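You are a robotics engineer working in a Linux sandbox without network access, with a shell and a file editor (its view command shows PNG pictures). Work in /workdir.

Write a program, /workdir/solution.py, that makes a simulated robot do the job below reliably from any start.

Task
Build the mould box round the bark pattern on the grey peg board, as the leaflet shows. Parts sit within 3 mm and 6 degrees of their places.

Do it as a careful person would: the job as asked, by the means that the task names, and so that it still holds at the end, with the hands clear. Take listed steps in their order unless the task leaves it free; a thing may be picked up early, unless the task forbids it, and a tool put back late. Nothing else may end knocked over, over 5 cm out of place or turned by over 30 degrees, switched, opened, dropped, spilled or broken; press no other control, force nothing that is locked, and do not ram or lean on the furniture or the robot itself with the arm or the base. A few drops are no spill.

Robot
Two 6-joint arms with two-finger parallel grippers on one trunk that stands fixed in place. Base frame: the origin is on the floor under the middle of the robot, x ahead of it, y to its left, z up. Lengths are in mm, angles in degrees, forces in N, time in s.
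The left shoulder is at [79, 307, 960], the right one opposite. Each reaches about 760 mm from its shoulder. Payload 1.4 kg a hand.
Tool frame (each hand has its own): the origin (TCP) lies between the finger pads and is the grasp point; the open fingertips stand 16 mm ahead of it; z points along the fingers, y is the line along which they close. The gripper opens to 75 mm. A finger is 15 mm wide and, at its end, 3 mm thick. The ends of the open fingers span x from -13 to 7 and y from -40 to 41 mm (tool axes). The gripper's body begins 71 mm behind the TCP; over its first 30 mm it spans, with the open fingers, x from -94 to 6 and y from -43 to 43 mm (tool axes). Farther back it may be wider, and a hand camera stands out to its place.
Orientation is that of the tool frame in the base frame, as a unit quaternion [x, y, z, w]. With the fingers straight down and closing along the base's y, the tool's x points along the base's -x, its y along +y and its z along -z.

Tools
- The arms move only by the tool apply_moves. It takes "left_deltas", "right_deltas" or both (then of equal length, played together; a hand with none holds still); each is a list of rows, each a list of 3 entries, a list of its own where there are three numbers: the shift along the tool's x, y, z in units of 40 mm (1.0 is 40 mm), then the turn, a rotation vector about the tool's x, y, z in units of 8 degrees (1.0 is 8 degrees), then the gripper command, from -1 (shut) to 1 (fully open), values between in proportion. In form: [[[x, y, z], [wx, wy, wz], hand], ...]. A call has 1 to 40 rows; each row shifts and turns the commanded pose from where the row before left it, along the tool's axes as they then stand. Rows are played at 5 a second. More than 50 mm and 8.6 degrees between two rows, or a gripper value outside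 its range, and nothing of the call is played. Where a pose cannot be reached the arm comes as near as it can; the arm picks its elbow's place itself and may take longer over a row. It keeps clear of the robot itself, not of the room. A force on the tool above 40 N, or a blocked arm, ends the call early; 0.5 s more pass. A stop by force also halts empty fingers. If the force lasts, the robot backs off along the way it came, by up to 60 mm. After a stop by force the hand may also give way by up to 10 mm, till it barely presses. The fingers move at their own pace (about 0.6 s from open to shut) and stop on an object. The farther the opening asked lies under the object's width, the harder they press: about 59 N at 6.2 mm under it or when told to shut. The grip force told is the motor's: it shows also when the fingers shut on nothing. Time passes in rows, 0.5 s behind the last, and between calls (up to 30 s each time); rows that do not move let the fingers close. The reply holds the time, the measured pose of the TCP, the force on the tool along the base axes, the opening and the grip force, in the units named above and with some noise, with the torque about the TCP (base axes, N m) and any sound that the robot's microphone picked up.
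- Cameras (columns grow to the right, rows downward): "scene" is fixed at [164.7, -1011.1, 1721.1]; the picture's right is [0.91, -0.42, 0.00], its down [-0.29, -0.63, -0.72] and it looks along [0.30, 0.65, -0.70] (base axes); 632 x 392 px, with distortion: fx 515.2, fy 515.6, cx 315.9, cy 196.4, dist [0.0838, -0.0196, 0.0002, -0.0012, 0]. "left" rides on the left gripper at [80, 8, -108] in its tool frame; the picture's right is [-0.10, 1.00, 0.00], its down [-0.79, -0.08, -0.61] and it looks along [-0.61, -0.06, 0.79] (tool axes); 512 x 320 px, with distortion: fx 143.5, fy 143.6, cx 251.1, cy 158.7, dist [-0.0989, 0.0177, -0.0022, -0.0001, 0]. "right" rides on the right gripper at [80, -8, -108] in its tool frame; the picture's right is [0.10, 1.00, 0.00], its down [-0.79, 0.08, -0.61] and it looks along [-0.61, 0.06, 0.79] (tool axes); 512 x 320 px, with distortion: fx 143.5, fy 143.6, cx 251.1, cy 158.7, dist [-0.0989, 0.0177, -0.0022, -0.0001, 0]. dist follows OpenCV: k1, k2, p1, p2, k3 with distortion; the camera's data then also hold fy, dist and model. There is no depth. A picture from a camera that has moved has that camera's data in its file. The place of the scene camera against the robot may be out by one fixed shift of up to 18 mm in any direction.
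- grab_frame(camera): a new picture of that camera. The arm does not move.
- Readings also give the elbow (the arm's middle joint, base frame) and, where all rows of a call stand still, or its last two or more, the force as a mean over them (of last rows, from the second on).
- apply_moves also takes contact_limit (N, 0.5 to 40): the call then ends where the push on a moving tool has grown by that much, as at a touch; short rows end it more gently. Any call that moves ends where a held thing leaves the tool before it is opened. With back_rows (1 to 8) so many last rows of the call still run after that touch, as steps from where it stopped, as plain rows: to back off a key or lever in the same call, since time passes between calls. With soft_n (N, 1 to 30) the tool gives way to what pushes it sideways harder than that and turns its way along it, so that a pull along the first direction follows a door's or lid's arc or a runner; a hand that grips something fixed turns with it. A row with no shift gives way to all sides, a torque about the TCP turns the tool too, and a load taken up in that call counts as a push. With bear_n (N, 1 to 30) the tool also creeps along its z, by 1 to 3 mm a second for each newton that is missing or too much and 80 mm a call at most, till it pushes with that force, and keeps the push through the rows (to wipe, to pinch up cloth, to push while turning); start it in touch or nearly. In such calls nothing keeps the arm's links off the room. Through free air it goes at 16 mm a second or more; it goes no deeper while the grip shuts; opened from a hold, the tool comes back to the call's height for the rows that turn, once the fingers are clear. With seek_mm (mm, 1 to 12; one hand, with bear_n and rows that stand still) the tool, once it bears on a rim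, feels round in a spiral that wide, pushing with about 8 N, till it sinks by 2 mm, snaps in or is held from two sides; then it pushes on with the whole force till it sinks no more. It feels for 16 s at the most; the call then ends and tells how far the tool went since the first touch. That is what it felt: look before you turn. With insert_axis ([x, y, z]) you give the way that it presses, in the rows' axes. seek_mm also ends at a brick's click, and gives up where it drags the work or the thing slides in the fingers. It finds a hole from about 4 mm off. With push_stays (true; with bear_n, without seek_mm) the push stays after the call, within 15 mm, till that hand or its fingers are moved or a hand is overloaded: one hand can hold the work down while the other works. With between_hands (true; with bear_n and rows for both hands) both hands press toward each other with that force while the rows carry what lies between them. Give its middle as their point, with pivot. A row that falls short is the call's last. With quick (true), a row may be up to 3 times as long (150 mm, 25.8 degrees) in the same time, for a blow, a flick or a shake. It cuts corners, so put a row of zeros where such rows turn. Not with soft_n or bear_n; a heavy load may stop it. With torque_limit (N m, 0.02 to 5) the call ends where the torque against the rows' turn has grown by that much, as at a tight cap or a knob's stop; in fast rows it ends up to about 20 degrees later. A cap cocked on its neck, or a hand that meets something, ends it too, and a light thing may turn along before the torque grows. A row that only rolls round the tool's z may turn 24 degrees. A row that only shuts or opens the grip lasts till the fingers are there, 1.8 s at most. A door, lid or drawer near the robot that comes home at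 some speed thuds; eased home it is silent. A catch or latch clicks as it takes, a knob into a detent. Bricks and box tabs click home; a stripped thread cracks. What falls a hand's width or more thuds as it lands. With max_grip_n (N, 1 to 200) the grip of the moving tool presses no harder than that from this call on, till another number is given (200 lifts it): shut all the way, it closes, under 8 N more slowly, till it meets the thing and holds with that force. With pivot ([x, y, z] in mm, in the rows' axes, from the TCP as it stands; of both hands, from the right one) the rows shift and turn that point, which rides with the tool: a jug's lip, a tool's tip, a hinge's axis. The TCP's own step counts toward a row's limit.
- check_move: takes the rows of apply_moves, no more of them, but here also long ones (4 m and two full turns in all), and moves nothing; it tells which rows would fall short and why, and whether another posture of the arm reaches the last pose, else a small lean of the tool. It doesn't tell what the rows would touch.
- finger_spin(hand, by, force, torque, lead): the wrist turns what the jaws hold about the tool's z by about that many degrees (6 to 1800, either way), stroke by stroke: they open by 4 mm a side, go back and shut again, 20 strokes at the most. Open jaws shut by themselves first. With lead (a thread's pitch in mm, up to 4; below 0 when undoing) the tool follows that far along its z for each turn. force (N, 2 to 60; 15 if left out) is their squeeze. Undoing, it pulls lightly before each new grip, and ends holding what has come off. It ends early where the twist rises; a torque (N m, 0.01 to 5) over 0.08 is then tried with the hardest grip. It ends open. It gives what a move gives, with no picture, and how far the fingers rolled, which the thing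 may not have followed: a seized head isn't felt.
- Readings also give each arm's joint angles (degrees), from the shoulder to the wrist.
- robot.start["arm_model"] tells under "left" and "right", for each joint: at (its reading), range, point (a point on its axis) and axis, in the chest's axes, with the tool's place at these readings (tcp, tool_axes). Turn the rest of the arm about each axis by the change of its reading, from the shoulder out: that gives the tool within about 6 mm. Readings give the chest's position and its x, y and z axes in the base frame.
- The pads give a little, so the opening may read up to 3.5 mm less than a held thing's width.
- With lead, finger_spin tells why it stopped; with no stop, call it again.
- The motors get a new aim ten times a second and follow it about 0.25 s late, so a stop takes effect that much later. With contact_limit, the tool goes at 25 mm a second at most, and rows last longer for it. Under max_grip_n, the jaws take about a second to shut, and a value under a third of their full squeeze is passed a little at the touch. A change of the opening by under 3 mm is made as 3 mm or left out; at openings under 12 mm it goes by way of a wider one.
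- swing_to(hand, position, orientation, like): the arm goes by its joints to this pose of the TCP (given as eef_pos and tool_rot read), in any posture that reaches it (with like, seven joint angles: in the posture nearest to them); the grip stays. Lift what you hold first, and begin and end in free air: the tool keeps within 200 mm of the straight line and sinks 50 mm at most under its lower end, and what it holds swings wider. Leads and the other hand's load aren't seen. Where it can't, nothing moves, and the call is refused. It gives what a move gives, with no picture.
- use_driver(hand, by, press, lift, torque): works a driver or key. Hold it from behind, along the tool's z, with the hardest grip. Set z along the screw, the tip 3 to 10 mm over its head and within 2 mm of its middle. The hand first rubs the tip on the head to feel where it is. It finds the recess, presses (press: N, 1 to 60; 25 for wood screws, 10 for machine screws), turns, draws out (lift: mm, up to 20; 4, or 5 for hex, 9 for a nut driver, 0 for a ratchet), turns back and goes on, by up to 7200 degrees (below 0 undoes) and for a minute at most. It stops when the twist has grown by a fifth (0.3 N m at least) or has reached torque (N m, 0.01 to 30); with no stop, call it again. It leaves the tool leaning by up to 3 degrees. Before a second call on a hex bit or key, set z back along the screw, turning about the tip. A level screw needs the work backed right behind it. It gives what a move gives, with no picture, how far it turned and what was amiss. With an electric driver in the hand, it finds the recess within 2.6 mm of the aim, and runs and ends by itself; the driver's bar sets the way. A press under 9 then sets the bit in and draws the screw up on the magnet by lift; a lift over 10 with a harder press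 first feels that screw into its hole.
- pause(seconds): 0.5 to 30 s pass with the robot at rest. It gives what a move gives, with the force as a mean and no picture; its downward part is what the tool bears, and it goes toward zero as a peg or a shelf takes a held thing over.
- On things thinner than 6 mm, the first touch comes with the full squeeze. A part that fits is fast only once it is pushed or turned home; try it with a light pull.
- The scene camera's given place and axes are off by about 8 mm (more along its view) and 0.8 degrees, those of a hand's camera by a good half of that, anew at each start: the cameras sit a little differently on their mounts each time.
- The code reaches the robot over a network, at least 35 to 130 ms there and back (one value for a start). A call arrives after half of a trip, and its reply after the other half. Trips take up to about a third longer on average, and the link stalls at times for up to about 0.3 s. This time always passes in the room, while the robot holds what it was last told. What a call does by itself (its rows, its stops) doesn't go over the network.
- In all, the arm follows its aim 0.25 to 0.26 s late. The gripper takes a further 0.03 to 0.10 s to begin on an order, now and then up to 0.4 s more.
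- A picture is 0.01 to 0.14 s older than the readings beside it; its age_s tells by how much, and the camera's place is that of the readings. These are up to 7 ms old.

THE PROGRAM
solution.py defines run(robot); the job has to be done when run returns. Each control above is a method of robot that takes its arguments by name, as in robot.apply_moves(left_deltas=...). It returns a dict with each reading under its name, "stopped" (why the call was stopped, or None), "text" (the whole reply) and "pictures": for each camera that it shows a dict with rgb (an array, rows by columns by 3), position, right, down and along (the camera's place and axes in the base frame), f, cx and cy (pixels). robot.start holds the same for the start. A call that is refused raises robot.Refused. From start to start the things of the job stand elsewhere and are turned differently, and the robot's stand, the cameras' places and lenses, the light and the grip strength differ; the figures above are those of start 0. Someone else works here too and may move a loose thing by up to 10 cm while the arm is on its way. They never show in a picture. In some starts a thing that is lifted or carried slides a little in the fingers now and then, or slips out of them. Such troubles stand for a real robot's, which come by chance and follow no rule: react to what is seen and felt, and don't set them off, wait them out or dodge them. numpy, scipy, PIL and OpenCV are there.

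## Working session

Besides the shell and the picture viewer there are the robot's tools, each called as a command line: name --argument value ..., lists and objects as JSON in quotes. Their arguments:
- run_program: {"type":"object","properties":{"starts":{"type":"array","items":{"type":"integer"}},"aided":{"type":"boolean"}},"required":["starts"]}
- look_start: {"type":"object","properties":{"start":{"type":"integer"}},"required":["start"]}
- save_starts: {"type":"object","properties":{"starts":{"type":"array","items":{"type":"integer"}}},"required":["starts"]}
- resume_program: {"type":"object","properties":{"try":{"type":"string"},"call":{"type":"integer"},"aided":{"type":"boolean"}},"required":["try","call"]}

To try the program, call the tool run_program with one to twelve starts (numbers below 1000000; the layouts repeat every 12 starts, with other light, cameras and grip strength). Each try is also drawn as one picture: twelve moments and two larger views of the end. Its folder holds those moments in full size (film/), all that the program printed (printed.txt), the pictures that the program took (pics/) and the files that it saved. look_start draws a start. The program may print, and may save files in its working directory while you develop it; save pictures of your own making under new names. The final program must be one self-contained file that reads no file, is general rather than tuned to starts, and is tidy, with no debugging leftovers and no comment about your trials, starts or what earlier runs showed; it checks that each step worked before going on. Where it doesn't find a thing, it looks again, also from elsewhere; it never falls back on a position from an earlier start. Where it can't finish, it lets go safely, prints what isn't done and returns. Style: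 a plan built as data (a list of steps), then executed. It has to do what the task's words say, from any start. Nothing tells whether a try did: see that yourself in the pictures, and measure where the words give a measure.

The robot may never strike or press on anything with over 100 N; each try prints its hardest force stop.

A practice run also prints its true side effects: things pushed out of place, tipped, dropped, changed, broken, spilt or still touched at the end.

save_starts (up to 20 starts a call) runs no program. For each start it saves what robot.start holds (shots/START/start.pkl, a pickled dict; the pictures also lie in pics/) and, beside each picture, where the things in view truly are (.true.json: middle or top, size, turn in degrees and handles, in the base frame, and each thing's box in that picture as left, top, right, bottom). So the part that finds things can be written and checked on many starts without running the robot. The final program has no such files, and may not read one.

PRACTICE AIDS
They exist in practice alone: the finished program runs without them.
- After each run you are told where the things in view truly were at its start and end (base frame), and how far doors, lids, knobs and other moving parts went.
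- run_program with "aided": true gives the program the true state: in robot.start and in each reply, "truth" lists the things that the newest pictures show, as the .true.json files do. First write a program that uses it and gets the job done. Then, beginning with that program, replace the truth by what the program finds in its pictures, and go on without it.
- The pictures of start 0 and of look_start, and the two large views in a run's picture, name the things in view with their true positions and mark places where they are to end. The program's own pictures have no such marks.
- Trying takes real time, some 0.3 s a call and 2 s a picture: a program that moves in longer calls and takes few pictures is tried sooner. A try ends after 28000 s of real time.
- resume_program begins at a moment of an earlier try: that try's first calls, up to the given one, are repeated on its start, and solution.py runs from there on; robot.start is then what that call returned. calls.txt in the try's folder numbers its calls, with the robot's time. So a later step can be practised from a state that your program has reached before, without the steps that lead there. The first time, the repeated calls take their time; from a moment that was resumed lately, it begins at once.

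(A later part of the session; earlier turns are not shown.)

```bash
cd /workdir && cat src/g_planning.py
```

```text
# -------------------------------------------------------------------------- planning

X, Y, Z = np.eye(3)


class Part:
    """How a kind of part is taken and seated.

    sites: (point, closing direction, width, how far the TCP stays back from the point, cost).
    turn: the least turn about z that leaves it fit for its seat; grasps of one family differ only by such turns.
    depth: how far it sinks into its seat.  play: how closely the seat holds it.
    sides: how it can be set down.  flip: the pose that is as good upside down, if there is one.
    """

    def __init__(self, sites, turn, depth, play, sides=SIDES, flip=None):
        self.depth, self.play, self.sides = depth, play, sides
        self.same = np.array([pose(turn=rz(angle)) @ T for T in [EYE, flip][:1 + (flip is not None)]
                              for angle in range(0, 360, turn)])
        grasps, families = [], {}
        for (point, closing, width, back, cost), side, angle in product(sites, (1, -1), range(0, 360, 5)):
            y = side * closing
            z = twist(np.r_[0, 0, 0, y * angle])[:3, :3] @ np.cross(y, X if y[2] else Z)
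            grasp = pose(point - back * z, np.c_[np.cross(y, z), y, z])
            family = min(map(tuple, np.rint(self.same @ grasp * 96.7).reshape(-1, 16).tolist()))
            grasps.append((grasp, width, cost, families.setdefault(family, len(grasps))))
        self.grasps, self.widths, self.costs, self.families = map(np.array, zip(*grasps))


def pin_part(head):
    sites = [((0, 0, z), rz(a)[:, 1], head, back, cost) for a in range(0, 180, 15)
             for z, back, cost in ((60, 3, 0), (61, 8, 0.4), (64, 8, 1.2), (60, 12, 1.6))]
    return Part(sites, 15, PIN_NECK, [1.2, 1.2, 1, 2, 2, 30], sides=SIDES[2:4])


def wall_part(faces, edges, flip=None):
    sites = [((x, 0, z), Y, 9, 0, abs(x) / 30 + abs(z - 34) / 12) for x, z in faces]
    sites += [((x, 0, 31), Z, 62, back, 3 + back / 10 + abs(x) / 30) for x in edges for back in (13.5, 16)]
    return Part(sites, 180, 66, [0.7, 0.4, 0.15, 0.5, 0.15, 0.5], flip=flip)


PARTS = {
    "pattern": Part([((0, 0, z), Y, 52, 16, z / 5 - 1) for z in (4.5, 6, 8)], 180, 8, [0.6, 0.6, 0.2, 0.3, 0.3, 1]),
    "post": Part([((0, 0, z), axis, 30, back, (abs(z - 36) + back) / 14) for axis in (X, Y)
                  for z, back in ((36, 0), (50, 0), (57, 0), (57, 6), (46, 6), (33, 6), (20, 6))],
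                 360, 22, [0.35, 0.35, 0.15, 0.25, 0.25, 1.3]),
    "notched wall": wall_part([(0, 34), (0, 45), (0, 50), *product((-12, 12), (51,)), *product((-22, 22), (36, 53))], (-27, 27)),
    "long wall": wall_part(product((-30, 0, 30), (8, 15, 31, 47, 54)), (-25, 0, 25), pose([0, 0, 62], rx(180))),
    "bridge": Part([((x, 0, z), Y, 24, 10, abs(x) / 30 + z / 5 - 2) for x in (-50, -25, 0, 25, 50)
                    for z in (11, 13)], 180, 8, [1.2, 0.7, 0.3, 0.4, 0.2, 0.5]),
    "sprue pin": pin_part(21.5),
    "vent pin": pin_part(13.5),
}
PEG_HANDLES = Part([((x, y, 37), axis, 10, back, back / 8) for x, y in PEGS for axis in (X, Y) for back in (6, 9)], 360, 0, None)
ROOM_TO_TAKE, ROOM_TO_LEAVE, DETOUR, FOOT_RADIUS = 22, 14, 5, 100


@cache
def hand_points(hand, opening):
    """Points on the hand in the tool's frame, and the room each of them needs."""
    fingers, opening = [], min(opening, FULL_OPENING)
    for z in (16, 11, 5, -2, -10, -20, -30, -42, -56, -70):
        thick = np.interp(-z, -FINGER_OUTER[:, 2], FINGER_OUTER[:, 1])
        for x, y in product(np.linspace(z - 20, 7, 3 + (20 - z) // 10), (0, thick)):
            fingers += [(x, side * (opening / 2 + y), z, 0 if z > -15 else 2) for side in (-1, 1)]
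    body = np.r_[box_points([[-94, -48, -100], [6, 48, -71]], 14), box_points([[-74, -30, -200], [-14, 30, -100]], 20)]
    camera = apply(camera_mount(hand), [0, 0, -14])
    stalk = np.linspace(camera, [-14, 0, -140], 5)
    points = np.r_[fingers, np.c_[body, np.full(len(body), 7)], np.c_[stalk, [26, 14, 14, 14, 14]]]
    return points[:, :3], points[:, 3]


def arm_points(arm, joints):
    """Points on a whole arm, and the room each of them needs."""
    (_, upper, elbow, fore, wrist, _), _, tool = joint_frames(arm.hand, joints)
    links = np.r_[np.linspace(upper, elbow, 7), np.linspace(elbow, fore, 7), [wrist]]
    points, needs = hand_points(arm.hand, FULL_OPENING)
    return np.r_[links, apply(tool, points)[::-3]], np.r_[np.full(len(links), 50), needs[::-3] + 8]


def posture_cost(arm, tools, rise):
    """How awkward tool poses are; endless where the arm cannot get there from the rise above."""
    above = tools.copy()
    above[..., 2, 3] += rise
    margin = np.minimum(arm.margin(tools), arm.margin(above))
    pitch = np.arctan2(-tools[..., 2, 0], -tools[..., 2, 2]) / DEG
    cost = np.where(pitch > 15, (pitch - 15) / 25, (15 - pitch) / 22) ** 2 + 12 / np.maximum(margin, 1)
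    cost = cost + 8 * arm.setbacks_near(tools)
    return np.where((margin > 3) & (tools[..., 2, 2] < -0.4), cost, np.inf)


@dataclass
class Move:
    """One grasp of a thing by one arm, and the pose that it takes the thing to."""
    cost: float
    thing: Thing = None
    arm: Arm = None
    grasp: np.ndarray = None
    width: float = None
    family: int = None
    target: np.ndarray = None
    seats: bool = False


NO_MOVE = Move(199)


def cheapest(moves):
    return min(moves + [NO_MOVE], key=lambda move: move.cost)


class Planner:
    """Chooses grasps; where no single one serves, the part is set down and taken anew."""

    def __init__(self, world, arms, bare):
        self.world, self.arms, self.table, self.bare = world, arms, world.table, bare
        self.standing = [(thing, world.pose(thing)) for thing in world.things if thing.stands]
        self.free_room = cache(self.free_room)

    def with_parts(self, kind_and_poses):
        """A planner for the time when these parts stand there too."""
        planner = copy(self)
        planner.standing = self.standing + [(Thing(kind, None), T) for kind, T in kind_and_poses]
        return planner

    def without(self, things):
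        planner = copy(self)
        planner.standing = [item for item in self.standing if item[0] not in things]
        return planner

    def loose_parts(self):
        """The parts that could be set aside; the vent pin stands only in its block."""
        return [thing for thing in self.world.of_kind(*PARTS) if thing.stands and thing.seat is None and thing.kind != "vent pin"]

    def crowding(self, move, T, spare):
        """The cost of the little room round the hand as it comes down on the thing at T."""
        tool = T @ move.grasp
        points, needs = hand_points(move.arm.hand, move.width + spare)
        tips = hand_points(move.arm.hand, move.width + 4)[0][points[:, 2] > 0]
        points = np.concatenate([apply(tool, points), apply(raised(tool, 22), points), apply(raised(tool, 1), tips)])
        needs = np.r_[needs, needs, np.zeros(len(tips))]
        room = points[:, 2] - needs - self.table
        low = room < 125
        points, needs, room = points[low], needs[low], room.min() + 1
        for thing, place in [(move.thing, T)] + [item for item in self.standing if item[0] is not move.thing]:
            if room > 2 and len(points) and norm(place[:2, 3] - tool[:2, 3]) < 280:
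                room = min(room, (distance(points, place, thing.shape.boxes) - needs).min() + 3 * (place is T))
        return np.inf if room < 2 else 5 / min(room, 10) - 0.5

    def grasps(self, thing, T, rise, spare, most=350):
        """The grasps of a thing at T that an arm reaches with room to spare, the best first."""
        part, moves = PARTS.get(thing.kind, PEG_HANDLES), []
        tools = T @ part.grasps
        level = abs(tools[:, 2, 1]) < abs(tools[:, 2, 1]).min() + 0.15
        for arm in self.arms:
            costs = np.where(level, posture_cost(arm, tools, rise) + part.costs / 2, np.inf)
            moves += [Move(costs[g], thing, arm, part.grasps[g], part.widths[g], part.families[g])
                      for g in np.argsort(costs)[:most] if costs[g] < 16]
        for move in moves:
            move.cost += self.crowding(move, T, spare)
        return sorted((move for move in moves if move.cost < np.inf), key=lambda move: move.cost)

    def takes(self, thing):
        return self.grasps(thing, self.world.pose(thing), 30, ROOM_TO_TAKE)

    def leaves(self, thing, seat):
        return self.grasps(thing, seat, PARTS[thing.kind].depth + 10, ROOM_TO_LEAVE)

    def route(self, takes, leaves, seat):
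        """The best first move from these ways to take a thing to these ways to seat it."""
        if not takes or not leaves:
            return NO_MOVE
        best = {(leave.arm, leave.family): leave for leave in reversed(leaves)}
        moves = [replace(take, cost=take.cost + leave.cost, target=seat @ leave.grasp @ inv(take.grasp), seats=True)
                 for take in takes if (leave := best.get((take.arm, take.family)))]
        if cheapest(moves).cost > takes[0].cost + leaves[0].cost + DETOUR + 3:
            moves += self.detours(takes, leaves)
        return cheapest(moves)

    def next_move(self, things, seats):
        """Pairs things of one kind with open seats, and begins with the pair that the others would hinder most."""
        takes, leaves = [self.takes(thing) for thing in things], [self.leaves(things[0], seat) for seat in seats]
        moves = [[self.route(take, leave, seat) for leave, seat in zip(leaves, seats)] for take in takes]
        ranked = []
        for t, s in zip(*linear_sum_assignment([[move.cost for move in row] for row in moves])):
            if moves[t][s] is not NO_MOVE:
                later = self.with_parts([(things[t].kind, seat) for seat in seats if seat is not seats[s]])
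                before = takes[t][0].cost + leaves[s][0].cost
                after = cheapest(later.takes(things[t])).cost + cheapest(later.leaves(things[t], seats[s])).cost
                ranked.append((before - after + moves[t][s].cost / 10, moves[t][s]))
        return min(ranked + [(np.inf, NO_MOVE)], key=lambda item: item[0])[1]

    def onward(self, held, seats, may_seat):
        """Where a thing can go as it is now held: to one of the seats, or else to the table for a new grasp."""
        part, held = PARTS[held.thing.kind], replace(held, cost=0, grasp=inv(held.thing.local), seats=False)
        move = cheapest([replace(held, target=T, seats=True, cost=self.crowding(held, T, ROOM_TO_LEAVE)
                                 + posture_cost(held.arm, T @ held.grasp, part.depth + 10))
                         for seat in seats for T in seat @ part.same if may_seat])
        leaves = [leave for seat in seats for leave in self.leaves(held.thing, seat)]
        if move.cost > 16 and leaves:
            move = cheapest([move] + self.detours([held], leaves))
        if move is NO_MOVE:
            return self.put_aside([held], part.sides + (self.world.pose(held.thing)[:3, :3],), np.zeros((1, 3)))
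        return move

    def put_aside(self, takes, sides, avoid):
        """The easiest way to set a thing down on one of these sides, the earlier the better, and far from some points."""
        stages, room = zip(*(self.free_spots(takes[0].thing.shape, side, 3) for side in sides))
        places, costs = np.concatenate(stages), self.stage_costs(takes, stages) + [[take.cost] for take in takes]
        away = norm(places[:, None, :2, 3] - avoid[:, :2]).min(1)
        total = costs.min(0) + np.concatenate([cost + 3 * k for k, cost in enumerate(room)]) + (150 / away) ** 3
        moves = [replace(takes[costs[:, k].argmin()], target=places[k], cost=total[k]) for k in np.argsort(total)[:60]]
        return cheapest([replace(move, cost=move.cost + self.crowding(move, move.target, ROOM_TO_TAKE)) for move in moves])

    def clear_away(self, things, avoid):
        """The easiest move that takes one of the things, as it stands, away from some points."""
        return cheapest([self.put_aside(takes[:40], [self.world.pose(thing)[:3, :3]], avoid)
                         for thing in things if (takes := self.takes(thing))])

    def make_way(self, things, seats):
        """Sets aside a loose part that bars the way to the things or to their seats."""
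        for thing in things:
            others = [other for other in self.loose_parts() if other is not thing]
            free, ends = self.without(others), []
            for seat in seats:
                takes, leaves = free.takes(thing), free.leaves(thing, seat)
                if (move := free.route(takes, leaves, seat)) is not NO_MOVE:
                    ends = [(move, self.world.pose(thing), ROOM_TO_TAKE),
                            (move, move.target, ROOM_TO_LEAVE) if move.seats else (leaves[0], seat, ROOM_TO_LEAVE)]
                    break
            barring = [other for other in others
                       if any(self.without(set(others) - {other}).crowding(*end) == np.inf for end in ends)]
            hands = [apply(T @ move.grasp, BULGES) for move, T, _ in ends] + [T[None, :3, 3] for T in seats]
            if (move := self.clear_away(barring, np.concatenate(hands))) is not NO_MOVE:
                return move
        return NO_MOVE

    def detours(self, takes, leaves):
        """Good first moves by way of the table; a part that has fallen over may need three such stops."""
        thing = takes[0].thing
        part, standing = PARTS[thing.kind], upright(self.world.pose(thing))
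        sides = part.sides[:1] if standing and upright(part.sides[0]) else part.sides
        stages, room = zip(*(self.free_spots(thing.shape, side, 2 if len(sides) == 1 else 4) for side in sides))
        places, room = np.concatenate(stages), np.concatenate(room) + DETOUR
        best = {(leave.arm, leave.family): leave for leave in sorted(leaves, key=lambda leave: -leave.cost)}
        nexts = [replace(leave, thing=thing, grasp=part.grasps[leave.family]) for leave in best.values()]
        onward = self.stage_costs(nexts, stages) + [[move.cost] for move in nexts]
        if not standing:
            turns = [Move(part.costs[g], thing, arm, part.grasps[g], part.widths[g])
                     for arm in self.arms for g in np.unique(part.families)[::2]]
            there, further = self.stage_costs(turns, stages) + [[move.cost / 2] for move in turns], onward
            for _ in range(2):
                further = np.r_[onward, there + (there + further.min(0) + room).min(1, initial=np.inf)[:, None]]
            nexts, onward = nexts + turns, further
        there = self.stage_costs(takes, stages) + [[move.cost] for move in takes]
        total, moves = there.min(0) + onward.min(0) + room, []
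        for k in np.argsort(total)[:1500]:
            if len(moves) > 30 or total[k] == np.inf:
                break
            take, after = takes[there[:, k].argmin()], nexts[onward[:, k].argmin()]
            cost = total[k] + self.crowding(take, places[k], ROOM_TO_LEAVE) + self.crowding(after, places[k], ROOM_TO_TAKE)
            moves += [replace(take, cost=cost, target=places[k])] * bool(cost < np.inf)
        return moves

    def stage_costs(self, moves, stages):
        """How awkward each grasp is at each of the poses, which come in one group for each side."""
        def costs(move, places):
            points, needs = hand_points(move.arm.hand, move.width + ROOM_TO_TAKE)
            tools = places @ move.grasp
            if len(tools) and abs(tools[0, 2, 1]) < 0.15 and (apply(tools[0], points)[:, 2] - needs).min() > self.table + 1:
                return posture_cost(move.arm, tools, 35)
            return np.full(len(tools), np.inf)

        return np.array([np.concatenate([costs(move, places) for places in stages]) for move in moves], np.float32)

    def free_room(self):
        """A grid on the table, and the distance from each of its points to anything but bare table."""
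        grid = np.stack(np.meshgrid(np.arange(260, 640, 10.0), np.arange(-420, 260, 10.0), [self.table]), -1)[:, :, 0]
        points = grid.reshape(-1, 3)
        free = self.bare(points)
        for thing, T in self.standing:
            free &= np.min([distance(points + z * UP, T, thing.shape.boxes) for z in (8, 30)], 0) > 6
        return grid, 10 * cv2.distanceTransform(np.pad(free.reshape(grid.shape[:2]), 1).astype(np.uint8), cv2.DIST_L2, 5)

    def free_spots(self, shape, side, stride):
        """Poses on the table with room round a part on that side, and a cost for little room or a narrow stand."""
        grid, room = self.free_room()
        spots = grid[::stride, ::stride][room[1:-1:stride, 1:-1:stride] > 20]
        rest, size = shape.resting(side)
        places = np.reshape([pose(p, rz(yaw)) @ rest for p in spots for yaw in range(0, 360, 15)], (-1, 4, 4))
        body = np.einsum("kij,nj->kni", places[:, :2, :3], shape.skin[::3]) + places[:, None, :2, 3]
        cells = np.clip(np.rint((body - grid[0, 0, :2]) / 10).astype(int) + 1, 0, np.array(room.shape[::-1]) - 1)
        gap = room[cells[..., 1], cells[..., 0]].min(1)
        return places[gap > 15], 40 / gap[gap > 15] + size[2] / size[:2].min() / 6

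    def seat_grasps(self, board, wanted):
        """For each wanted seat: the tool poses, in the board's frame, that have room there, their costs and their rise."""
        planner, found, frame = copy(self), [], inv(self.world.pose(board))
        planner.standing = [item for item in self.standing if item[0] in self.world.assembly(board)[0]]
        for kind, seats in wanted:
            part, thing = PARTS[kind], Thing(kind, None)
            for seat in seats:
                tools = seat @ part.grasps
                usable = np.nonzero((tools[:, 2, 2] < -0.4) & (abs(tools[:, 2, 1]) < 0.15))[0]
                costs = [planner.crowding(Move(0, thing, self.arms[0], part.grasps[g], part.widths[g]), seat, ROOM_TO_LEAVE)
                         for g in usable]
                found.append((frame @ tools[usable], costs + part.costs[usable] / 2, part.depth + 10))
            planner = planner.with_parts([(kind, seat) for seat in seats])
        return found

    def swept(self, board, berth):
        """Points that the board passes over on the way to a berth, and the things that stand there."""
        now, outline = self.world.pose(board), board.shape.skin[board.shape.skin[:, 2] < 5] + 5 * UP
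        points = np.concatenate([apply(between(now, berth, part), outline) for part in (0.33, 0.67, 1)])
        return points, [thing for thing, T in self.standing
                        if thing not in self.world.assembly(board)[0] and distance(points, T, thing.shape.boxes).min() < 6]

    def berth(self, board, wanted):
        """Where the board should stand for the hands to reach its seats: where it is, or within 45 mm and 26 degrees."""
        now, grasps = self.world.pose(board), self.seat_grasps(board, wanted)

        def hardest(T):
            return max([min((posture_cost(arm, T @ tools, rise) + costs).min() for arm in self.arms)
                        for tools, costs, rise in grasps], default=0)

        def clearing(T):
            points, barring = self.swept(board, T)
            open_table = np.min([distance(points, place, thing.shape.boxes) for thing, place in self.standing], 0) > 22
            if set(barring) - set(self.loose_parts()) or open_table.any() and self.bare(points[open_table] - 8 * UP).mean() < 0.8:
                return np.inf
            return 2.5 * len(barring)

        if hardest(now) < 5.5:
            return now
        options = [(hardest(T) + shift / 35 + abs(turn) / 16, T)
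                   for shift, way, turn in product((0, 22, 34, 44), range(0, 360, 15), (-26, -20, -13, 0, 13, 20, 26))
                   for T in [pose(now[:3, 3] + shift * rz(way)[:, 0], rz(turn) @ now[:3, :3])] if shift or not way]
        best, berth = 22, now
        for cost, T in sorted(options, key=lambda option: option[0]):
            if cost < best and (cost := cost + clearing(T)) < best:
                best, berth = cost, T
        return berth

    def handle(self, board, berth):
        """The grasp of a peg by which the board follows most readily to its berth."""
        now = self.world.pose(board)
        (*shift, _, _, _, turn), moves = untwist(inv(now) @ berth), []
        for move in self.takes(board):
            x, y = move.grasp[:2, 3]
            lever = (FOOT_RADIUS ** 2 * turn * DEG - x * shift[1] + y * shift[0]) / norm([*shift, FOOT_RADIUS * turn * DEG])
            moves.append(replace(move, target=berth, cost=move.cost + abs(lever) / 12 + posture_cost(move.arm, berth @ move.grasp, 30)))
        return cheapest(moves)
```

```bash
cd /workdir && cat src/h_finding.py src/i_traffic.py
```

```text
# -------------------------------------------------------------------- finding things

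CELL = 2.5
MAP = np.stack(np.meshgrid(np.arange(190, 840, CELL), np.arange(-640, 440, CELL), [0.0]), -1)[:, :, 0]
FIRST_SPREAD = np.diag(np.square([8, 8, 10, 3, 3, 3]))
SEARCH_SPREAD = np.diag(np.square([3, 3, 0.7, 0.4, 0.4, 4]))
FALLEN_SPREAD = np.diag(np.square([5, 5, 4, 6, 6, 6]))
VIEW_SPREAD = np.diag(np.square([0.8, 0.8, 0.8, 0.5, 0.5, 0.5]))


def outline_matches(layers, length, width):
    """Where a rectangle suits the colour and edge layers of a map: scores and poses, the best first."""
    reach = int((np.hypot(length, width) / 2 + 12) / CELL)
    grid = np.stack(np.meshgrid(*[np.arange(-reach, reach + 1) * CELL] * 2), -1)
    yaws, scores = np.arange(0, 90 if length == width else 180, 4 if length > 60 else 10), []
    for yaw in yaws:
        beyond = abs(grid @ rz(yaw)[:2, :2]) - [length / 2, width / 2]
        outside = beyond.max(-1)
        inside, ring, rim = (m / m.sum() for m in (outside < 0, abs(outside - 7) < 3, np.exp(-(outside / 2) ** 2)))
        rim *= np.sign(beyond[..., 0] - beyond[..., 1])
        kernels = inside - ring / 2, 2 * rim * np.cos(2 * yaw * DEG), 2 * rim * np.sin(2 * yaw * DEG)
        scores.append(sum(cv2.filter2D(layer, -1, kernel.astype(np.float32), borderType=cv2.BORDER_CONSTANT)
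                          for layer, kernel in zip(layers, kernels)))
    best, yaw = np.max(scores, 0), yaws[np.argmax(scores, 0)]
    peaks = np.argwhere((best == cv2.dilate(best, np.ones((13, 13)))) & (best > 0.2))
    return sorted(((best[i, j], pose(MAP[i, j], rz(yaw[i, j]))) for i, j in peaks), key=lambda match: -match[0])


@dataclass
class Candidate:
    """A pose for a lost thing, and how well its outline and its edges suit the views."""
    score: float
    merit: float
    pose: np.ndarray

    @property
    def rank(self):
        return min(self.score, 1.2) + 2 * self.merit


class Finder:
    """Finds things anywhere on the table by the colour and outline of their upper face, then by all their edges."""

    def __init__(self, eyes):
        self.eyes, self.world = eyes, eyes.world

    def closeness(self, view, points, mask=None):
        """The pixels of points in a view, and how much the view is worth for them."""
        camera = self.world.pose(view)
        local = apply(inv(camera), points)
        uv, seen = view.shows(local, mask)
        away = norm(local)
        steep = np.clip((camera[2, 3] - points[..., 2]) / away - 0.3, 0, 1)
        return uv, seen * steep * (250 / away) ** 2

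    def unhidden(self, view, thing, height):
        """The pixels in which no other known thing hides a level plane."""
        mask, camera = view.free.astype(np.uint8), self.world.pose(view)
        for place, boxes in self.world.blockers(view, [thing]):
            for limits in boxes:
                corners = apply(camera @ place, list(product(*limits.T)))
                local = apply(inv(camera), np.maximum(corners, [-np.inf, -np.inf, height]))
                if corners[:, 2].max() > height - 3 and local[:, 2].min() > 20:
                    cv2.fillConvexPoly(mask, cv2.convexHull(np.rint(view.project(local)).astype(np.int32)), 0)
        return mask > 0

    def overhead(self, views, thing, height):
        """The views laid onto a level plane: how the colour matches, and the edges' doubled directions."""
        layers, total = 0, 0.08
        for view in views:
            uv, worth = self.closeness(view, MAP + height * UP, self.unhidden(view, thing, height))
            colour = sample(view.colour, uv)
            down, across = np.gradient(blur(colour, 0.7), axis=(0, 1))
            size = np.sqrt((across ** 2 + down ** 2).sum(-1))
            edge = ((across + 1j * down) ** 2).sum(-1) / (size * (size + 0.05) + 1e-9)
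            layers, total = layers + worth * np.array([LOOKS[thing.kind].match(colour), edge.real, edge.imag]), total + worth
        return (layers / total).astype(np.float32)

    def calibrate(self, views, board):
        """Finds the board in each of an arm's views alone, however wrong the arm's model still is, and learns from it."""
        world, (length, width, height) = self.world, rests(board.kind)[0][0]
        matches = [(score, view, inv(world.pose(view)) @ raised(T, world.table)) for view in views
                   for score, T in outline_matches(self.overhead([view], board, world.table + height), length, width)[:1]]
        locked = False
        for score, view, guess in sorted(matches, key=lambda match: -match[0]):
            if (world.relative(board, view)[0].T @ guess)[0, 0] < 0:
                guess = guess @ pose(turn=rz(180))
            fit = score > 0.85 and fit_pose(Sight(view, []), board.shape, guess, FIRST_SPREAD)
            if fit and fit.support > SURE_FIT:
                world.begin(view)
                if (board.lost or not world.absorb(board, view, fit)) and not locked:
                    T = world.pose(view) @ fit.pose
                    world.put(board, pose([*T[:2, 3], world.table], rz(heading(T[:3, 0]))), on_table(60, 20))
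                    board.lost = not world.absorb(board, view, fit)
                locked = not board.lost
        return locked

    def try_poses(self, views, thing, poses, spread):
        """Fits a thing about poses that fill the same room, in the best views; gives the best merit and its pose."""
        world, (group, shape) = self.world, self.world.assembly(thing)
        worth = [self.closeness(view, apply(poses[0], shape.corners))[1].mean() for view in views]
        views = [views[k] for k in np.argsort(worth)[:-5:-1] if worth[k] > 0.02]
        sights = [Sight(view, world.blockers(view, group)) for view in views]
        frames = [inv(world.pose(view)) for view in views]

        def rated(T):
            fits = [refine_pose(sight, shape, frame @ T, frame @ T, VIEW_SPREAD) for sight, frame in zip(sights, frames)]
            counts = np.sqrt([len(fit.points) for fit in fits if fit])
            return counts @ [fit.support for fit in fits if fit] / (counts.sum() + 2) + 0.015 * upright(T), T

        def searched(T, scale):
            within = scale ** 2 * seen_from(pose(-T[:3, :3] @ shape.middle, T[:3, :3]), spread)
            return T @ search_pose(sights, shape, [frame @ T for frame in frames], within, np.random.default_rng(0))[0]

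        move = searched(poses[0], 1) @ inv(poses[0])
        first = sorted((rated(move @ T) for T in poses), key=lambda item: -item[0])[:4]
        return max((rated(searched(T, 0.4)) for _, T in first), key=lambda item: item[0])

    def taken(self, thing, T):
        """Whether another thing is known to be where this one would be."""
        core = apply(T, (thing.shape.skin + thing.shape.middle) / 2)
        return any(np.mean(distance(core, self.world.pose(other), other.shape.boxes) < 2) > 0.35
                   for other in self.world.things if other.stands)

    def candidates(self, views, thing, size, poses, lift, spread, most):
        """Fits a thing wherever its upper face seems to show, when it rests in one of the poses on a level plane."""
        floor, former, found = self.world.table + lift, self.world.pose(thing), []
        for score, T in outline_matches(self.overhead(views, thing, floor + size[2]), *size[:2]):
            T = raised(T, floor) @ pose(turn=rz(180 * (T[:3, 0] @ former[:3, 0] < 0)))
            if score > 0.5 and len(found) < most and not self.taken(thing, T @ poses[0]):
                found.append(Candidate(score, *self.try_poses(views, thing, T @ poses, spread)))
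        return found

    def find(self, views, kind, hints=(), fallen=False):
        """Places the lost things of a kind that the views show: at a hint, as they usually stand, or else fallen."""
        lost = [thing for thing in self.world.of_kind(kind) if thing.lost]
        if not lost:
            return
        thing, (size, poses), most = lost[0], rests(kind)[0], len(lost) + 3
        found = [Candidate(0.9, *self.try_poses(views, thing, T @ twins(kind), SEARCH_SPREAD))
                 for T in hints if not self.taken(thing, T)]
        found += self.candidates(views, thing, size, list(filter(upright, poses)), LOOKS[kind].holder, SEARCH_SPREAD, most)
        if fallen and kind in PARTS and sum(candidate.merit > 0.66 for candidate in found) < len(lost):
            for (size, poses), lift in product(rests(kind), (0, 20)):
                found += self.candidates(views, thing, size, poses, lift, FALLEN_SPREAD, most - 1)
        for candidate in sorted(found, key=lambda candidate: -candidate.rank):
            if lost and candidate.merit > 0.38 and candidate.rank > 1.65 and not self.taken(thing, candidate.pose):
                self.adopt(views, lost.pop(0), candidate.pose)

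    def adopt(self, views, thing, T):
        """Puts a thing at a pose, level and on the table if it nearly is, and refines that in all the views."""
        world, shape = self.world, thing.shape
        if "pin" in thing.kind and thing.kind in PARTS:
            T = T @ pose(turn=rz(heading(T[2, :3])))
        side, spread = max(SIDES, key=lambda side: side[2] @ T[2, :3]), [2, 2, 3, 3, 3, 3]
        if angle_between(side[2], T[2, :3]) < 4:
            rest = shape.resting(side)[0]
            foot = T @ inv(rest)
            lift = foot[2, 3] - world.table
            on_top = lift > 4 + 4 * (thing.kind not in PARTS) or upright(T) and LOOKS[thing.kind].holder
            T = pose(foot[:3, 3] - lift * UP * (not on_top), rz(heading(foot[:3, 0]))) @ rest
            spread = [2, 2, 3, 1, 1, 2] if on_top else [2, 2, 0.4, 0.3, 0.3, 2]
        world.put(thing, T, seen_from(pose(-T[:3, :3] @ shape.middle, T[:3, :3]), np.diag(np.square(spread))))
        thing.votes = np.zeros(len(twins(thing.kind)))
        self.refine(views, thing)

    def refine(self, views, thing):
        for view in views:
            self.world.begin(view)
            self.eyes.track([view], thing)
        thing.misses = 0


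# ---------------------------------------------------------------------- moving about

PARK = {"right": pose([250, -400, 1030], downward(0, 15)), "left": pose([260, 340, 1030], downward(0, 15))}
OPEN_AIR = np.array([[170, -540, 0], [630, 300, 1300]])
WATCH_POSES = np.array([pose([x, y, 0], downward(yaw, pitch)) for x, y, yaw, pitch
                        in product(range(210, 561, 35), range(-460, 261, 35), range(-150, 151, 25), (0, 25))])


class Traffic:
    """Keeps the arms above the things and out of each other's way: one works, the other is parked or watches."""

    def __init__(self, eyes):
        self.eyes, self.world, self.arms = eyes, eyes.world, eyes.arms
        self.worker = self.watcher = None

    @property
    def on_duty(self):
        return [arm for arm in (self.worker, self.watcher) if arm]

    def headroom(self, arm):
        """A function of the tool's pose: how far the hand and its load are above everything else."""
        world = self.world
        top = max([apply(world.pose(thing), thing.shape.corners)[:, 2].max() for thing in world.things if thing.stands]
                  + [world.table + 75])
        points, needs = hand_points(arm.hand, FULL_OPENING)
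        if arm.load:
            points, needs = np.r_[points, apply(arm.load.local, arm.load.shape.corners)], np.r_[needs, np.full(8, 10)]
        return lambda tool: (apply(tool, points)[:, 2] - needs).min() - top - 22

    def rise(self, arm):
        missing = -self.headroom(arm)(arm.tool)
        if missing > 4:
            arm.line(arm.eased(raised(arm.tool, missing)))

    def park(self, arm):
        self.rise(arm)
        arm.swing(PARK[arm.hand], self.headroom(arm))

    def clear_for(self, arm):
        """Parks whichever arm would be in this one's way."""
        if self.watcher:
            self.park(self.watcher)
            self.watcher = None
        if self.worker not in (None, arm):
            self.park(self.worker)
        self.worker = arm

    def travel(self, arm, goal):
        """Brings the hand over the goal, above everything."""
        self.clear_for(arm)
        self.rise(arm)
        room = self.headroom(arm)
        arm.swing(arm.eased(raised(goal, max(0, -room(goal)))), room)

    def watch(self, tools):
        """Brings the other hand to where it sees the worker's load from the side, clear of these poses of the worker."""
        worker, world = self.worker, self.world
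        arm = next(arm for arm in self.arms if arm is not worker)
        room, load = self.headroom(arm), apply(tools[0] @ worker.load.local, worker.load.shape.corners)
        poses = WATCH_POSES[norm(WATCH_POSES[:, :2, 3] - load.mean(0)[:2]) < 330]
        poses[:, 2, 3] = -min(room(T) for T in WATCH_POSES[:2])
        poses = poses[arm.margin(poses) > 6]
        cameras = poses @ world.mount(arm.hand)
        rays = load - cameras[:, None, :3, 3]
        shown = next(view for view in self.eyes.views if view.arm is arm).shows(rays @ cameras[:, :3, :3])[1].mean(1)
        side_on = np.minimum(abs(unit(rays.mean(1)) @ tools[0][:3, 1]), 0.8)
        worth = shown ** 2 * side_on * (250 / np.maximum(norm(rays.mean(1)), 200)) ** 2
        others, keep = map(np.concatenate, zip(*(arm_points(worker, worker.joints_for(T)) for T in tools + [worker.tool])))

        def is_clear(joints):
            points, needs = arm_points(arm, joints)
            return (norm(points[:, None] - others) - needs[:, None] - keep).min() > 30

        for T in poses[np.argsort(-worth)[:np.sum(worth > 0.08)]]:
            hand = apply(T, hand_points(arm.hand, FULL_OPENING)[0])
            if ((hand > OPEN_AIR[0]) & (hand < OPEN_AIR[1])).all() and all(map(is_clear, np.linspace(arm.joints_for(T), arm.joints, 7))):
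                self.watcher, arm.grip = arm, 1.0
                arm.swing(T, room)
                return
```

```bash
cd /workdir && cat src/j_job.py
```

```text
# -------------------------------------------------------------------------- building

# For each kind of part: what it sits on, and its poses there.
SEATS = {
    "pattern": ("board", [pose([0, 0, BOARD_TOP])]),
    "post": ("board", [pose([*peg, BOARD_TOP], rz(90 * k)) for k, peg in enumerate(PEGS)]),
    "notched wall": ("board", [pose([x, 0, BOARD_TOP], rz(90)) for x in (-70, 70)]),
    "long wall": ("board", [pose([0, y, BOARD_TOP]) for y in (-50, 50)]),
    "bridge": ("board", [pose([0, 0, BOARD_TOP + NOTCH_BOTTOM - LUG])]),
    "sprue pin": ("bridge", [pose([SPRUE_HOLE, 0, 21 - PIN_NECK])]),
    "vent pin": ("bridge", [pose([VENT_HOLE, 0, 21 - PIN_NECK])]),
}
# Where the hands look over the table from: x, y, z, yaw and pitch.
SURVEY = {"right": [(320, -130, 950, 10, 0), (390, -40, 950, 75, 15), (500, -130, 940, -15, 22), (580, -290, 940, 10, 28),
                    (380, -280, 950, 50, 0), (320, -480, 950, -10, 0), (500, -490, 940, -35, 22), (410, -230, 940, -70, 15)],
          "left": [(330, 110, 950, -10, 0), (390, 30, 950, -85, 15), (520, 80, 940, -10, 28), (540, 230, 950, -10, 24),
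                   (350, 250, 960, -30, 0), (410, 160, 950, 50, 15)]}
AIMS = [(0, 0)] * 3 + [(1, 0), (-1, 0), (0, 1), (0, -1), (1.5, 1.5), (-1.5, -1.5), (1.5, -1.5), (-1.5, 1.5)]
SQUEEZE = np.diag(np.square([0, 0.3, 0, 0.4, 0, 0.4]))


class Stuck(Exception):
    """There is no way to go on."""


def differs(A, B, shift, turn):
    change = untwist(inv(A) @ B)
    return norm(change[:3]) > shift or norm(change[3:]) > turn


class Builder:
    """The plan's actions.  Each returns True if it has nothing left to do, and else makes one move."""

    def __init__(self, robot):
        self.world = World()
        for kind, looks in LOOKS.items():
            for _ in range(looks.count):
                self.world.add(kind)
        self.arms = [Arm(robot, self.world, hand) for hand in SIDE]
        self.eyes = Eyes(robot, self.world, self.arms)
        self.finder, self.traffic, self.board = Finder(self.eyes), Traffic(self.eyes), self.world.things[0]
        self.calibrated, self.given_up = [], set()
        self.held, self.jammed, self.inspected = None, False, False
        self.berth, self.drags = EYE, 0

    def planner(self):
        return Planner(self.world, self.arms, self.eyes.bare)

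    # ---- looking

    def tour(self, stops, *focus):
        """Takes a picture at each stop; gives the views, and what each of them shows."""
        views, seen = [], []
        for arm, goal in stops:
            self.traffic.travel(arm, goal)
            seen.append(self.eyes.look([arm], *focus))
            views.append(self.eyes.views[-1])
        return views, seen

    def stops_round(self, thing):
        point = apply(self.world.pose(thing), thing.shape.middle)
        arm = self.held.arm if self.held else min(self.arms, key=lambda arm: norm(point - shoulder(arm.hand)))
        yaws = heading(point - shoulder(arm.hand)) + np.array([-65, 0, 65])
        places = [np.clip(point - 80 * rz(yaw)[:, 0], [250, -520, 890], [590, 250, 890]) for yaw in yaws]
        return [(arm, pose(place, downward(yaw, 8))) for place, yaw in zip(places, yaws)]

    def stops_over_table(self, shift):
        return [(arm, pose(np.add(stop[:3], shift), downward(*stop[3:]))) for arm in self.arms for stop in SURVEY[arm.hand]]

    def missing(self):
        return [thing for thing in self.world.things if thing.lost and thing not in self.given_up]

    def find(self):
        """Looks for what is missing: round where it was, then all over the table, then from other places."""
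        if not self.missing():
            return True
        known, views = [thing for thing in self.missing() if thing.votes is not None], []
        rounds = [[stop for thing in known for stop in self.stops_round(thing)],
                  self.stops_over_table((0, 0, 0)), self.stops_over_table((-35, 40, -25))]
        for stops in filter(len, rounds):
            views += self.tour(stops)[0]
            for arm in self.arms:
                if arm not in self.calibrated and self.finder.calibrate([view for view in views if view.arm is arm], self.board):
                    self.calibrated.append(arm)
                    self.finder.refine([view for view in views if view.arm in self.calibrated], self.board)
            for kind in LOOKS if len(self.calibrated) == len(self.arms) else ():
                hints = [self.world.pose(thing) for thing in known if thing.kind == kind and thing.lost]
                seats = self.open_seats(kind) if hints and kind in SEATS else []
                self.finder.find(views, kind, hints + seats, fallen=bool(hints) or stops is rounds[-1])
            if not self.missing():
                return False
        self.given_up.update(self.missing())

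    def expect(self, *things):
        """Looks with the working hand, and with the watching one; fails unless the things are about where they should be."""
        seen = self.eyes.look(self.traffic.on_duty, self.board, *things)
        for thing in things:
            if thing.lost or seen.get(thing) is False:
                thing.lost = not thing.held
                raise Failure(f"the {thing.kind} is not where it was")

    def inspect(self):
        """Looks at the box from three sides; a part that does not show in its seat has to be found again."""
        if self.inspected:
            return True
        parts = [thing for thing in self.world.of_kind(*SEATS) if thing.kind != "pattern"]  # the box hides the pattern
        looks = self.tour(self.stops_round(self.board), self.board, *parts)[1]
        self.inspected = True
        for thing in parts:
            verdicts = [seen.get(thing) for seen in looks]
            unseen = verdicts.count(False) > 1 and True not in verdicts
            if unseen or not self.sits(thing, self.world.pose(thing.parent) @ thing.seat):
                thing.seat, thing.lost = None, True

    # ---- taking and leaving

    def grasp(self, move):
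        arm, thing, world = move.arm, move.thing, self.world
        planned = world.pose(thing) @ move.grasp

        def tool(height):
            goal = world.pose(thing) @ move.grasp
            if differs(planned, goal, 15, 10) and "pin" not in thing.kind or differs(planned, goal, 15, 45):
                raise Failure(f"the {thing.kind} does not lie as it seemed to")
            return raised(goal, height)

        self.traffic.clear_for(arm)
        arm.grip = grip_for(move.width + ROOM_TO_TAKE)
        self.traffic.travel(arm, planned)
        self.expect(thing)
        arm.line(arm.eased(tool(38)))
        self.expect(thing)
        arm.line(tool(2), step=10)
        arm.settle(tool(0), within=0.9, upward=0.7)
        arm.open_to(0)
        if not move.width - 4.5 < arm.opening < move.width + 2:
            arm.open_to(move.width + ROOM_TO_TAKE)
            thing.lost = True
            arm.setbacks.append(arm.tool)
            raise Failure(f"the fingers did not close on the {thing.kind}")

    def pick(self, move):
        """Takes a thing up; the pads centre it and line it up, the rest stays as it stood."""
        arm, thing = move.arm, move.thing
        self.grasp(move)
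        off = untwist(self.world.relative(thing, arm)[0] @ move.grasp) * [1, 0, 1, 0, 1, 0]
        local = twist(off) @ inv(move.grasp)
        self.world.put(thing, arm.tool @ local, seen_from(local, in_hand(1.0, 0.9) + SQUEEZE), arm)
        arm.load, self.held, self.jammed = thing, move, False
        arm.line(raised(arm.tool, 30), step=6)
        self.expect(thing)

    def release(self, T, parent=None):
        """Lets go of the held thing, which comes to rest at T."""
        arm, thing = self.held.arm, self.held.thing
        arm.relax()
        arm.open_to(arm.opening + ROOM_TO_LEAVE)
        arm.load, self.held, self.inspected = None, None, False
        self.world.put(thing, T, [1, 1, 2, 1, 1, 1.5], parent)
        arm.line(arm.eased(raised(arm.tool, 40)), step=8)
        self.expect(thing)

    def insert(self, base, seat):
        """Lowers the held part into a seat of the base; where it meets the rim, it looks and aims anew."""
        arm, thing, world = self.held.arm, self.held.thing, self.world
        mouth, planned = PARTS[thing.kind].depth, inv(thing.local)

        def tool(height, aside=(0, 0)):
            return world.pose(base) @ shifted(seat, [*aside, height]) @ inv(thing.local)

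        def check():
            self.expect(self.board, base, thing)
            if differs(planned, inv(thing.local), 4, 4 if "pin" not in thing.kind else 8):
                raise Failure(f"the {thing.kind} has slid in the fingers")

        def sinks_to(height, aside):
            arm.line(tool(height, aside), step=4, learn=False)
            return (inv(seat) @ world.relative(thing, base)[0])[2, 3] < max(height + 6, 3.5 if mouth < 30 else 8)

        self.traffic.travel(arm, tool(mouth + 10))
        self.traffic.watch([tool(mouth + 7), tool(0)])
        check()
        for aside in AIMS:
            arm.line(tool(mouth + 7, aside), step=8)
            check()
            arm.line(tool(mouth + 4, aside), step=8)
            arm.settle(tool(mouth + 4, aside), thing.local[:3, 3])
            went_in = all(sinks_to(height, aside) for height in [mouth - d for d in (11, 26) if d < mouth] + [-9])
            world.loosen(self.board, on_table(0.4, 0.2))
            world.loosen(thing, self.eyes.slack(thing, 0.5))
            if went_in:
                return self.release(world.pose(base) @ seat, base)
            self.eyes.look(self.traffic.on_duty, thing, self.board)
            arm.relax()
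        self.jammed = True
        arm.setbacks.append(arm.tool)
        raise Failure(f"the {thing.kind} does not go in")

    def set_down(self, target):
        """Lowers the held thing till the table bears it; from higher up if it is not seen where it should hang."""
        arm, thing = self.held.arm, self.held.thing
        planned = inv(thing.local)
        self.traffic.travel(arm, target @ planned)
        self.traffic.watch([raised(target @ planned, 40), target @ planned])
        self.eyes.look(self.traffic.on_duty, thing)
        if differs(planned, inv(thing.local), 4, 8):
            raise Failure(f"the {thing.kind} has slid in the fingers")
        goal, clear = target @ inv(thing.local), 45 if thing.misses else 5
        arm.line(raised(goal, clear + 1), step=10)
        arm.settle(raised(goal, clear), thing.local[:3, 3], within=1.0)
        for height in range(clear - 11, -30, -10):
            arm.line(raised(goal, height), step=3, learn=False)
            if arm.tool[2, 3] > goal[2, 3] + height + 3.5:
                break
        self.release(shifted(target, (self.world.pose(thing) - target)[:3, 3] * [1, 1, 0]))

    def recover(self):
        """After a failure: finds out whether the held thing is still in the fingers."""
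        for arm in self.arms:
            if arm.adrift:
                arm.anchor()
        if self.held:
            arm, thing = self.held.arm, self.held.thing
            arm.send([], rest=3)
            if arm.opening < self.held.width - 4.5:
                self.world.put(thing, self.world.pose(thing), np.ones(6))
                arm.load, self.held, thing.lost = None, None, True
                self.traffic.rise(arm)
                arm.open_to(FULL_OPENING)

    # ---- bringing the board within reach

    def draw_near(self):
        """Draws the board to a berth if the hands cannot reach its seats, and first clears the way for it."""
        now = self.world.pose(self.board)
        if not self.held and not self.drags and differs(self.berth, now, 12, 6):
            wanted = [(kind, self.open_seats(kind)) for kind, (base, _) in SEATS.items() if base == "board"]
            self.berth, self.drags = self.planner().berth(self.board, wanted), 7
        if self.drags > 1 and differs(self.berth, now, 4, 2):
            self.drags -= 1
            planner = self.planner()
            points, barring = planner.swept(self.board, self.berth)
            barring = [thing for thing in barring if thing in planner.loose_parts()]
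            if self.held or barring:
                return self.carry_out(planner.onward(self.held, [], False) if self.held else planner.clear_away(barring, points))
            if (move := planner.handle(self.board, self.berth)) is not NO_MOVE:
                return self.drag(move)
        if self.drags:
            self.berth, self.drags = now, 0
        return True

    def drag(self, move):
        """Draws the board over the table by a peg, a short way at a time."""
        arm, board, world = move.arm, self.board, self.world
        self.grasp(move)
        try:
            for _ in range(12):
                now, before = world.pose(board), arm.tool
                if not differs(move.target, now, 2, 1):
                    break
                rest = untwist(inv(now) @ move.target)
                part = min(1, 14 / norm([*rest[:2], 1.5 * rest[5]]))
                arm.line(between(now, move.target, part) @ move.grasp, step=4, learn=False)
                T = arm.tool @ inv(before) @ now
                world.put(board, pose([*T[:2, 3], world.table], rz(heading(T[:3, 0]))), on_table(2.5, 2))
                self.expect(board)
        finally:
            arm.relax()
            arm.open_to(move.width + ROOM_TO_TAKE)
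            world.loosen(board, on_table(1.5, 1))
        self.traffic.rise(arm)
        self.expect(board)

    # ---- mounting

    def open_seats(self, kind):
        base, seats = SEATS[kind]
        taken = [thing.seat[:3, 3] for thing in self.world.of_kind(kind) if thing.seat is not None]
        return [self.world.pose(self.world.of_kind(base)[0]) @ seat for seat in seats
                if not any(norm(seat[:2, 3] - other[:2]) < 5 for other in taken)]

    def sits(self, thing, seat):
        middle, T = pose(thing.shape.middle), self.world.pose(thing)
        off = untwist(inv(seat @ middle) @ T @ middle)
        return norm(off[:3]) < 3.5 and norm(off[3:5]) < 5 and abs(off[5]) < 4 + PARTS[thing.kind].play[5]

    def mount(self, kind):
        """Brings the parts of a kind into their seats, in any order."""
        world, part = self.world, PARTS[kind]
        base = world.of_kind(SEATS[kind][0])[0]
        loose = [thing for thing in world.of_kind(kind) if thing.seat is None and thing.stands]
        for thing, seat in product(loose, self.open_seats(kind)):
            T = min(seat @ part.same, key=lambda T: norm(untwist(inv(T) @ world.pose(thing))[3:]))
            if self.sits(thing, T):
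                world.put(thing, world.pose(thing), [1, 1, 1.5, 0.7, 0.7, 1.2], base)
                world.fasten(thing, inv(world.pose(base)) @ T, part.play)
        loose, seats = [thing for thing in loose if thing.seat is None], self.open_seats(kind)
        if not seats:
            return True
        if not base.stands or not loose and not self.held:
            raise Stuck(f"a {kind if base.stands else base.kind} cannot be found")
        planner = self.planner()
        if self.held:
            sure = not self.jammed and self.held.thing.misses < 3 and self.held.thing.kind == kind
            return self.carry_out(planner.onward(self.held, self.open_seats(self.held.thing.kind), sure), base)
        above_board = self.board.shape.bulk[None] + [[0, 0, 0], [0, 0, 99]]
        strays = [thing for thing in loose if distance(world.pose(thing)[None, :3, 3], world.pose(self.board), above_board) < 0]
        move = planner.next_move(strays or loose, seats)
        self.carry_out(planner.make_way(strays or loose, seats) if move is NO_MOVE else move, base)

    def carry_out(self, move, base=None):
        if move is NO_MOVE:
            raise Stuck("no hand has a way to go on")
        seat = inv(self.world.pose(base)) @ move.target
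        if not self.held:
            self.pick(move)
        if move.seats:
            self.insert(base, seat)
        else:
            self.set_down(move.target)

    def finish(self):
        """Sets down what is still held, and takes the hands away."""
        for _ in range(3):
            try:
                self.recover()
                if self.held:
                    move = self.planner().onward(self.held, [], False)
                    if move is not NO_MOVE:
                        self.set_down(move.target)
                return self.traffic.clear_for(None)
            except Failure as failure:
                print(failure)


# -------------------------------------------------------------------------- the plan


@dataclass
class Step:
    name: str
    action: object
    arguments: tuple = ()


PLAN = [
    Step("find the board and the parts", Builder.find),
    Step("have the board within reach", Builder.draw_near),
    Step("set the bark pattern on its pins", Builder.mount, ("pattern",)),
    Step("set the four posts on their pegs", Builder.mount, ("post",)),
    Step("slide the notched walls into the grooves", Builder.mount, ("notched wall",)),
    Step("slide the long walls into the grooves", Builder.mount, ("long wall",)),
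    Step("lay the bridge in the notches", Builder.mount, ("bridge",)),
    Step("put the sprue pin in the red hole", Builder.mount, ("sprue pin",)),
    Step("put the vent pin in the yellow hole", Builder.mount, ("vent pin",)),
    Step("check the box from three sides", Builder.inspect),
]
MOST_MOVES = 90


def execute(plan, builder):
    """Always works on the first step that is not done, so a step that comes undone is taken up again."""
    left, failed = plan, False
    for _ in range(MOST_MOVES):
        try:
            if failed:
                builder.recover()
            left, failed = plan, False
            while left[0].action(builder, *left[0].arguments):
                left = left[1:]
                if not left:
                    return left
        except Failure as failure:
            print(f"Trying again: {failure}.")
            failed = True
        except Stuck as reason:
            print(f"Stopping: {reason}.")
            break
    return left


def run(robot):
    builder = Builder(robot)
    for arm in builder.arms:
        arm.swing(PARK[arm.hand])
    left = execute(PLAN, builder)
    builder.finish()
    print("Not done: " + "; ".join(step.name for step in left) + "." if left else "The mould box is built.")
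```

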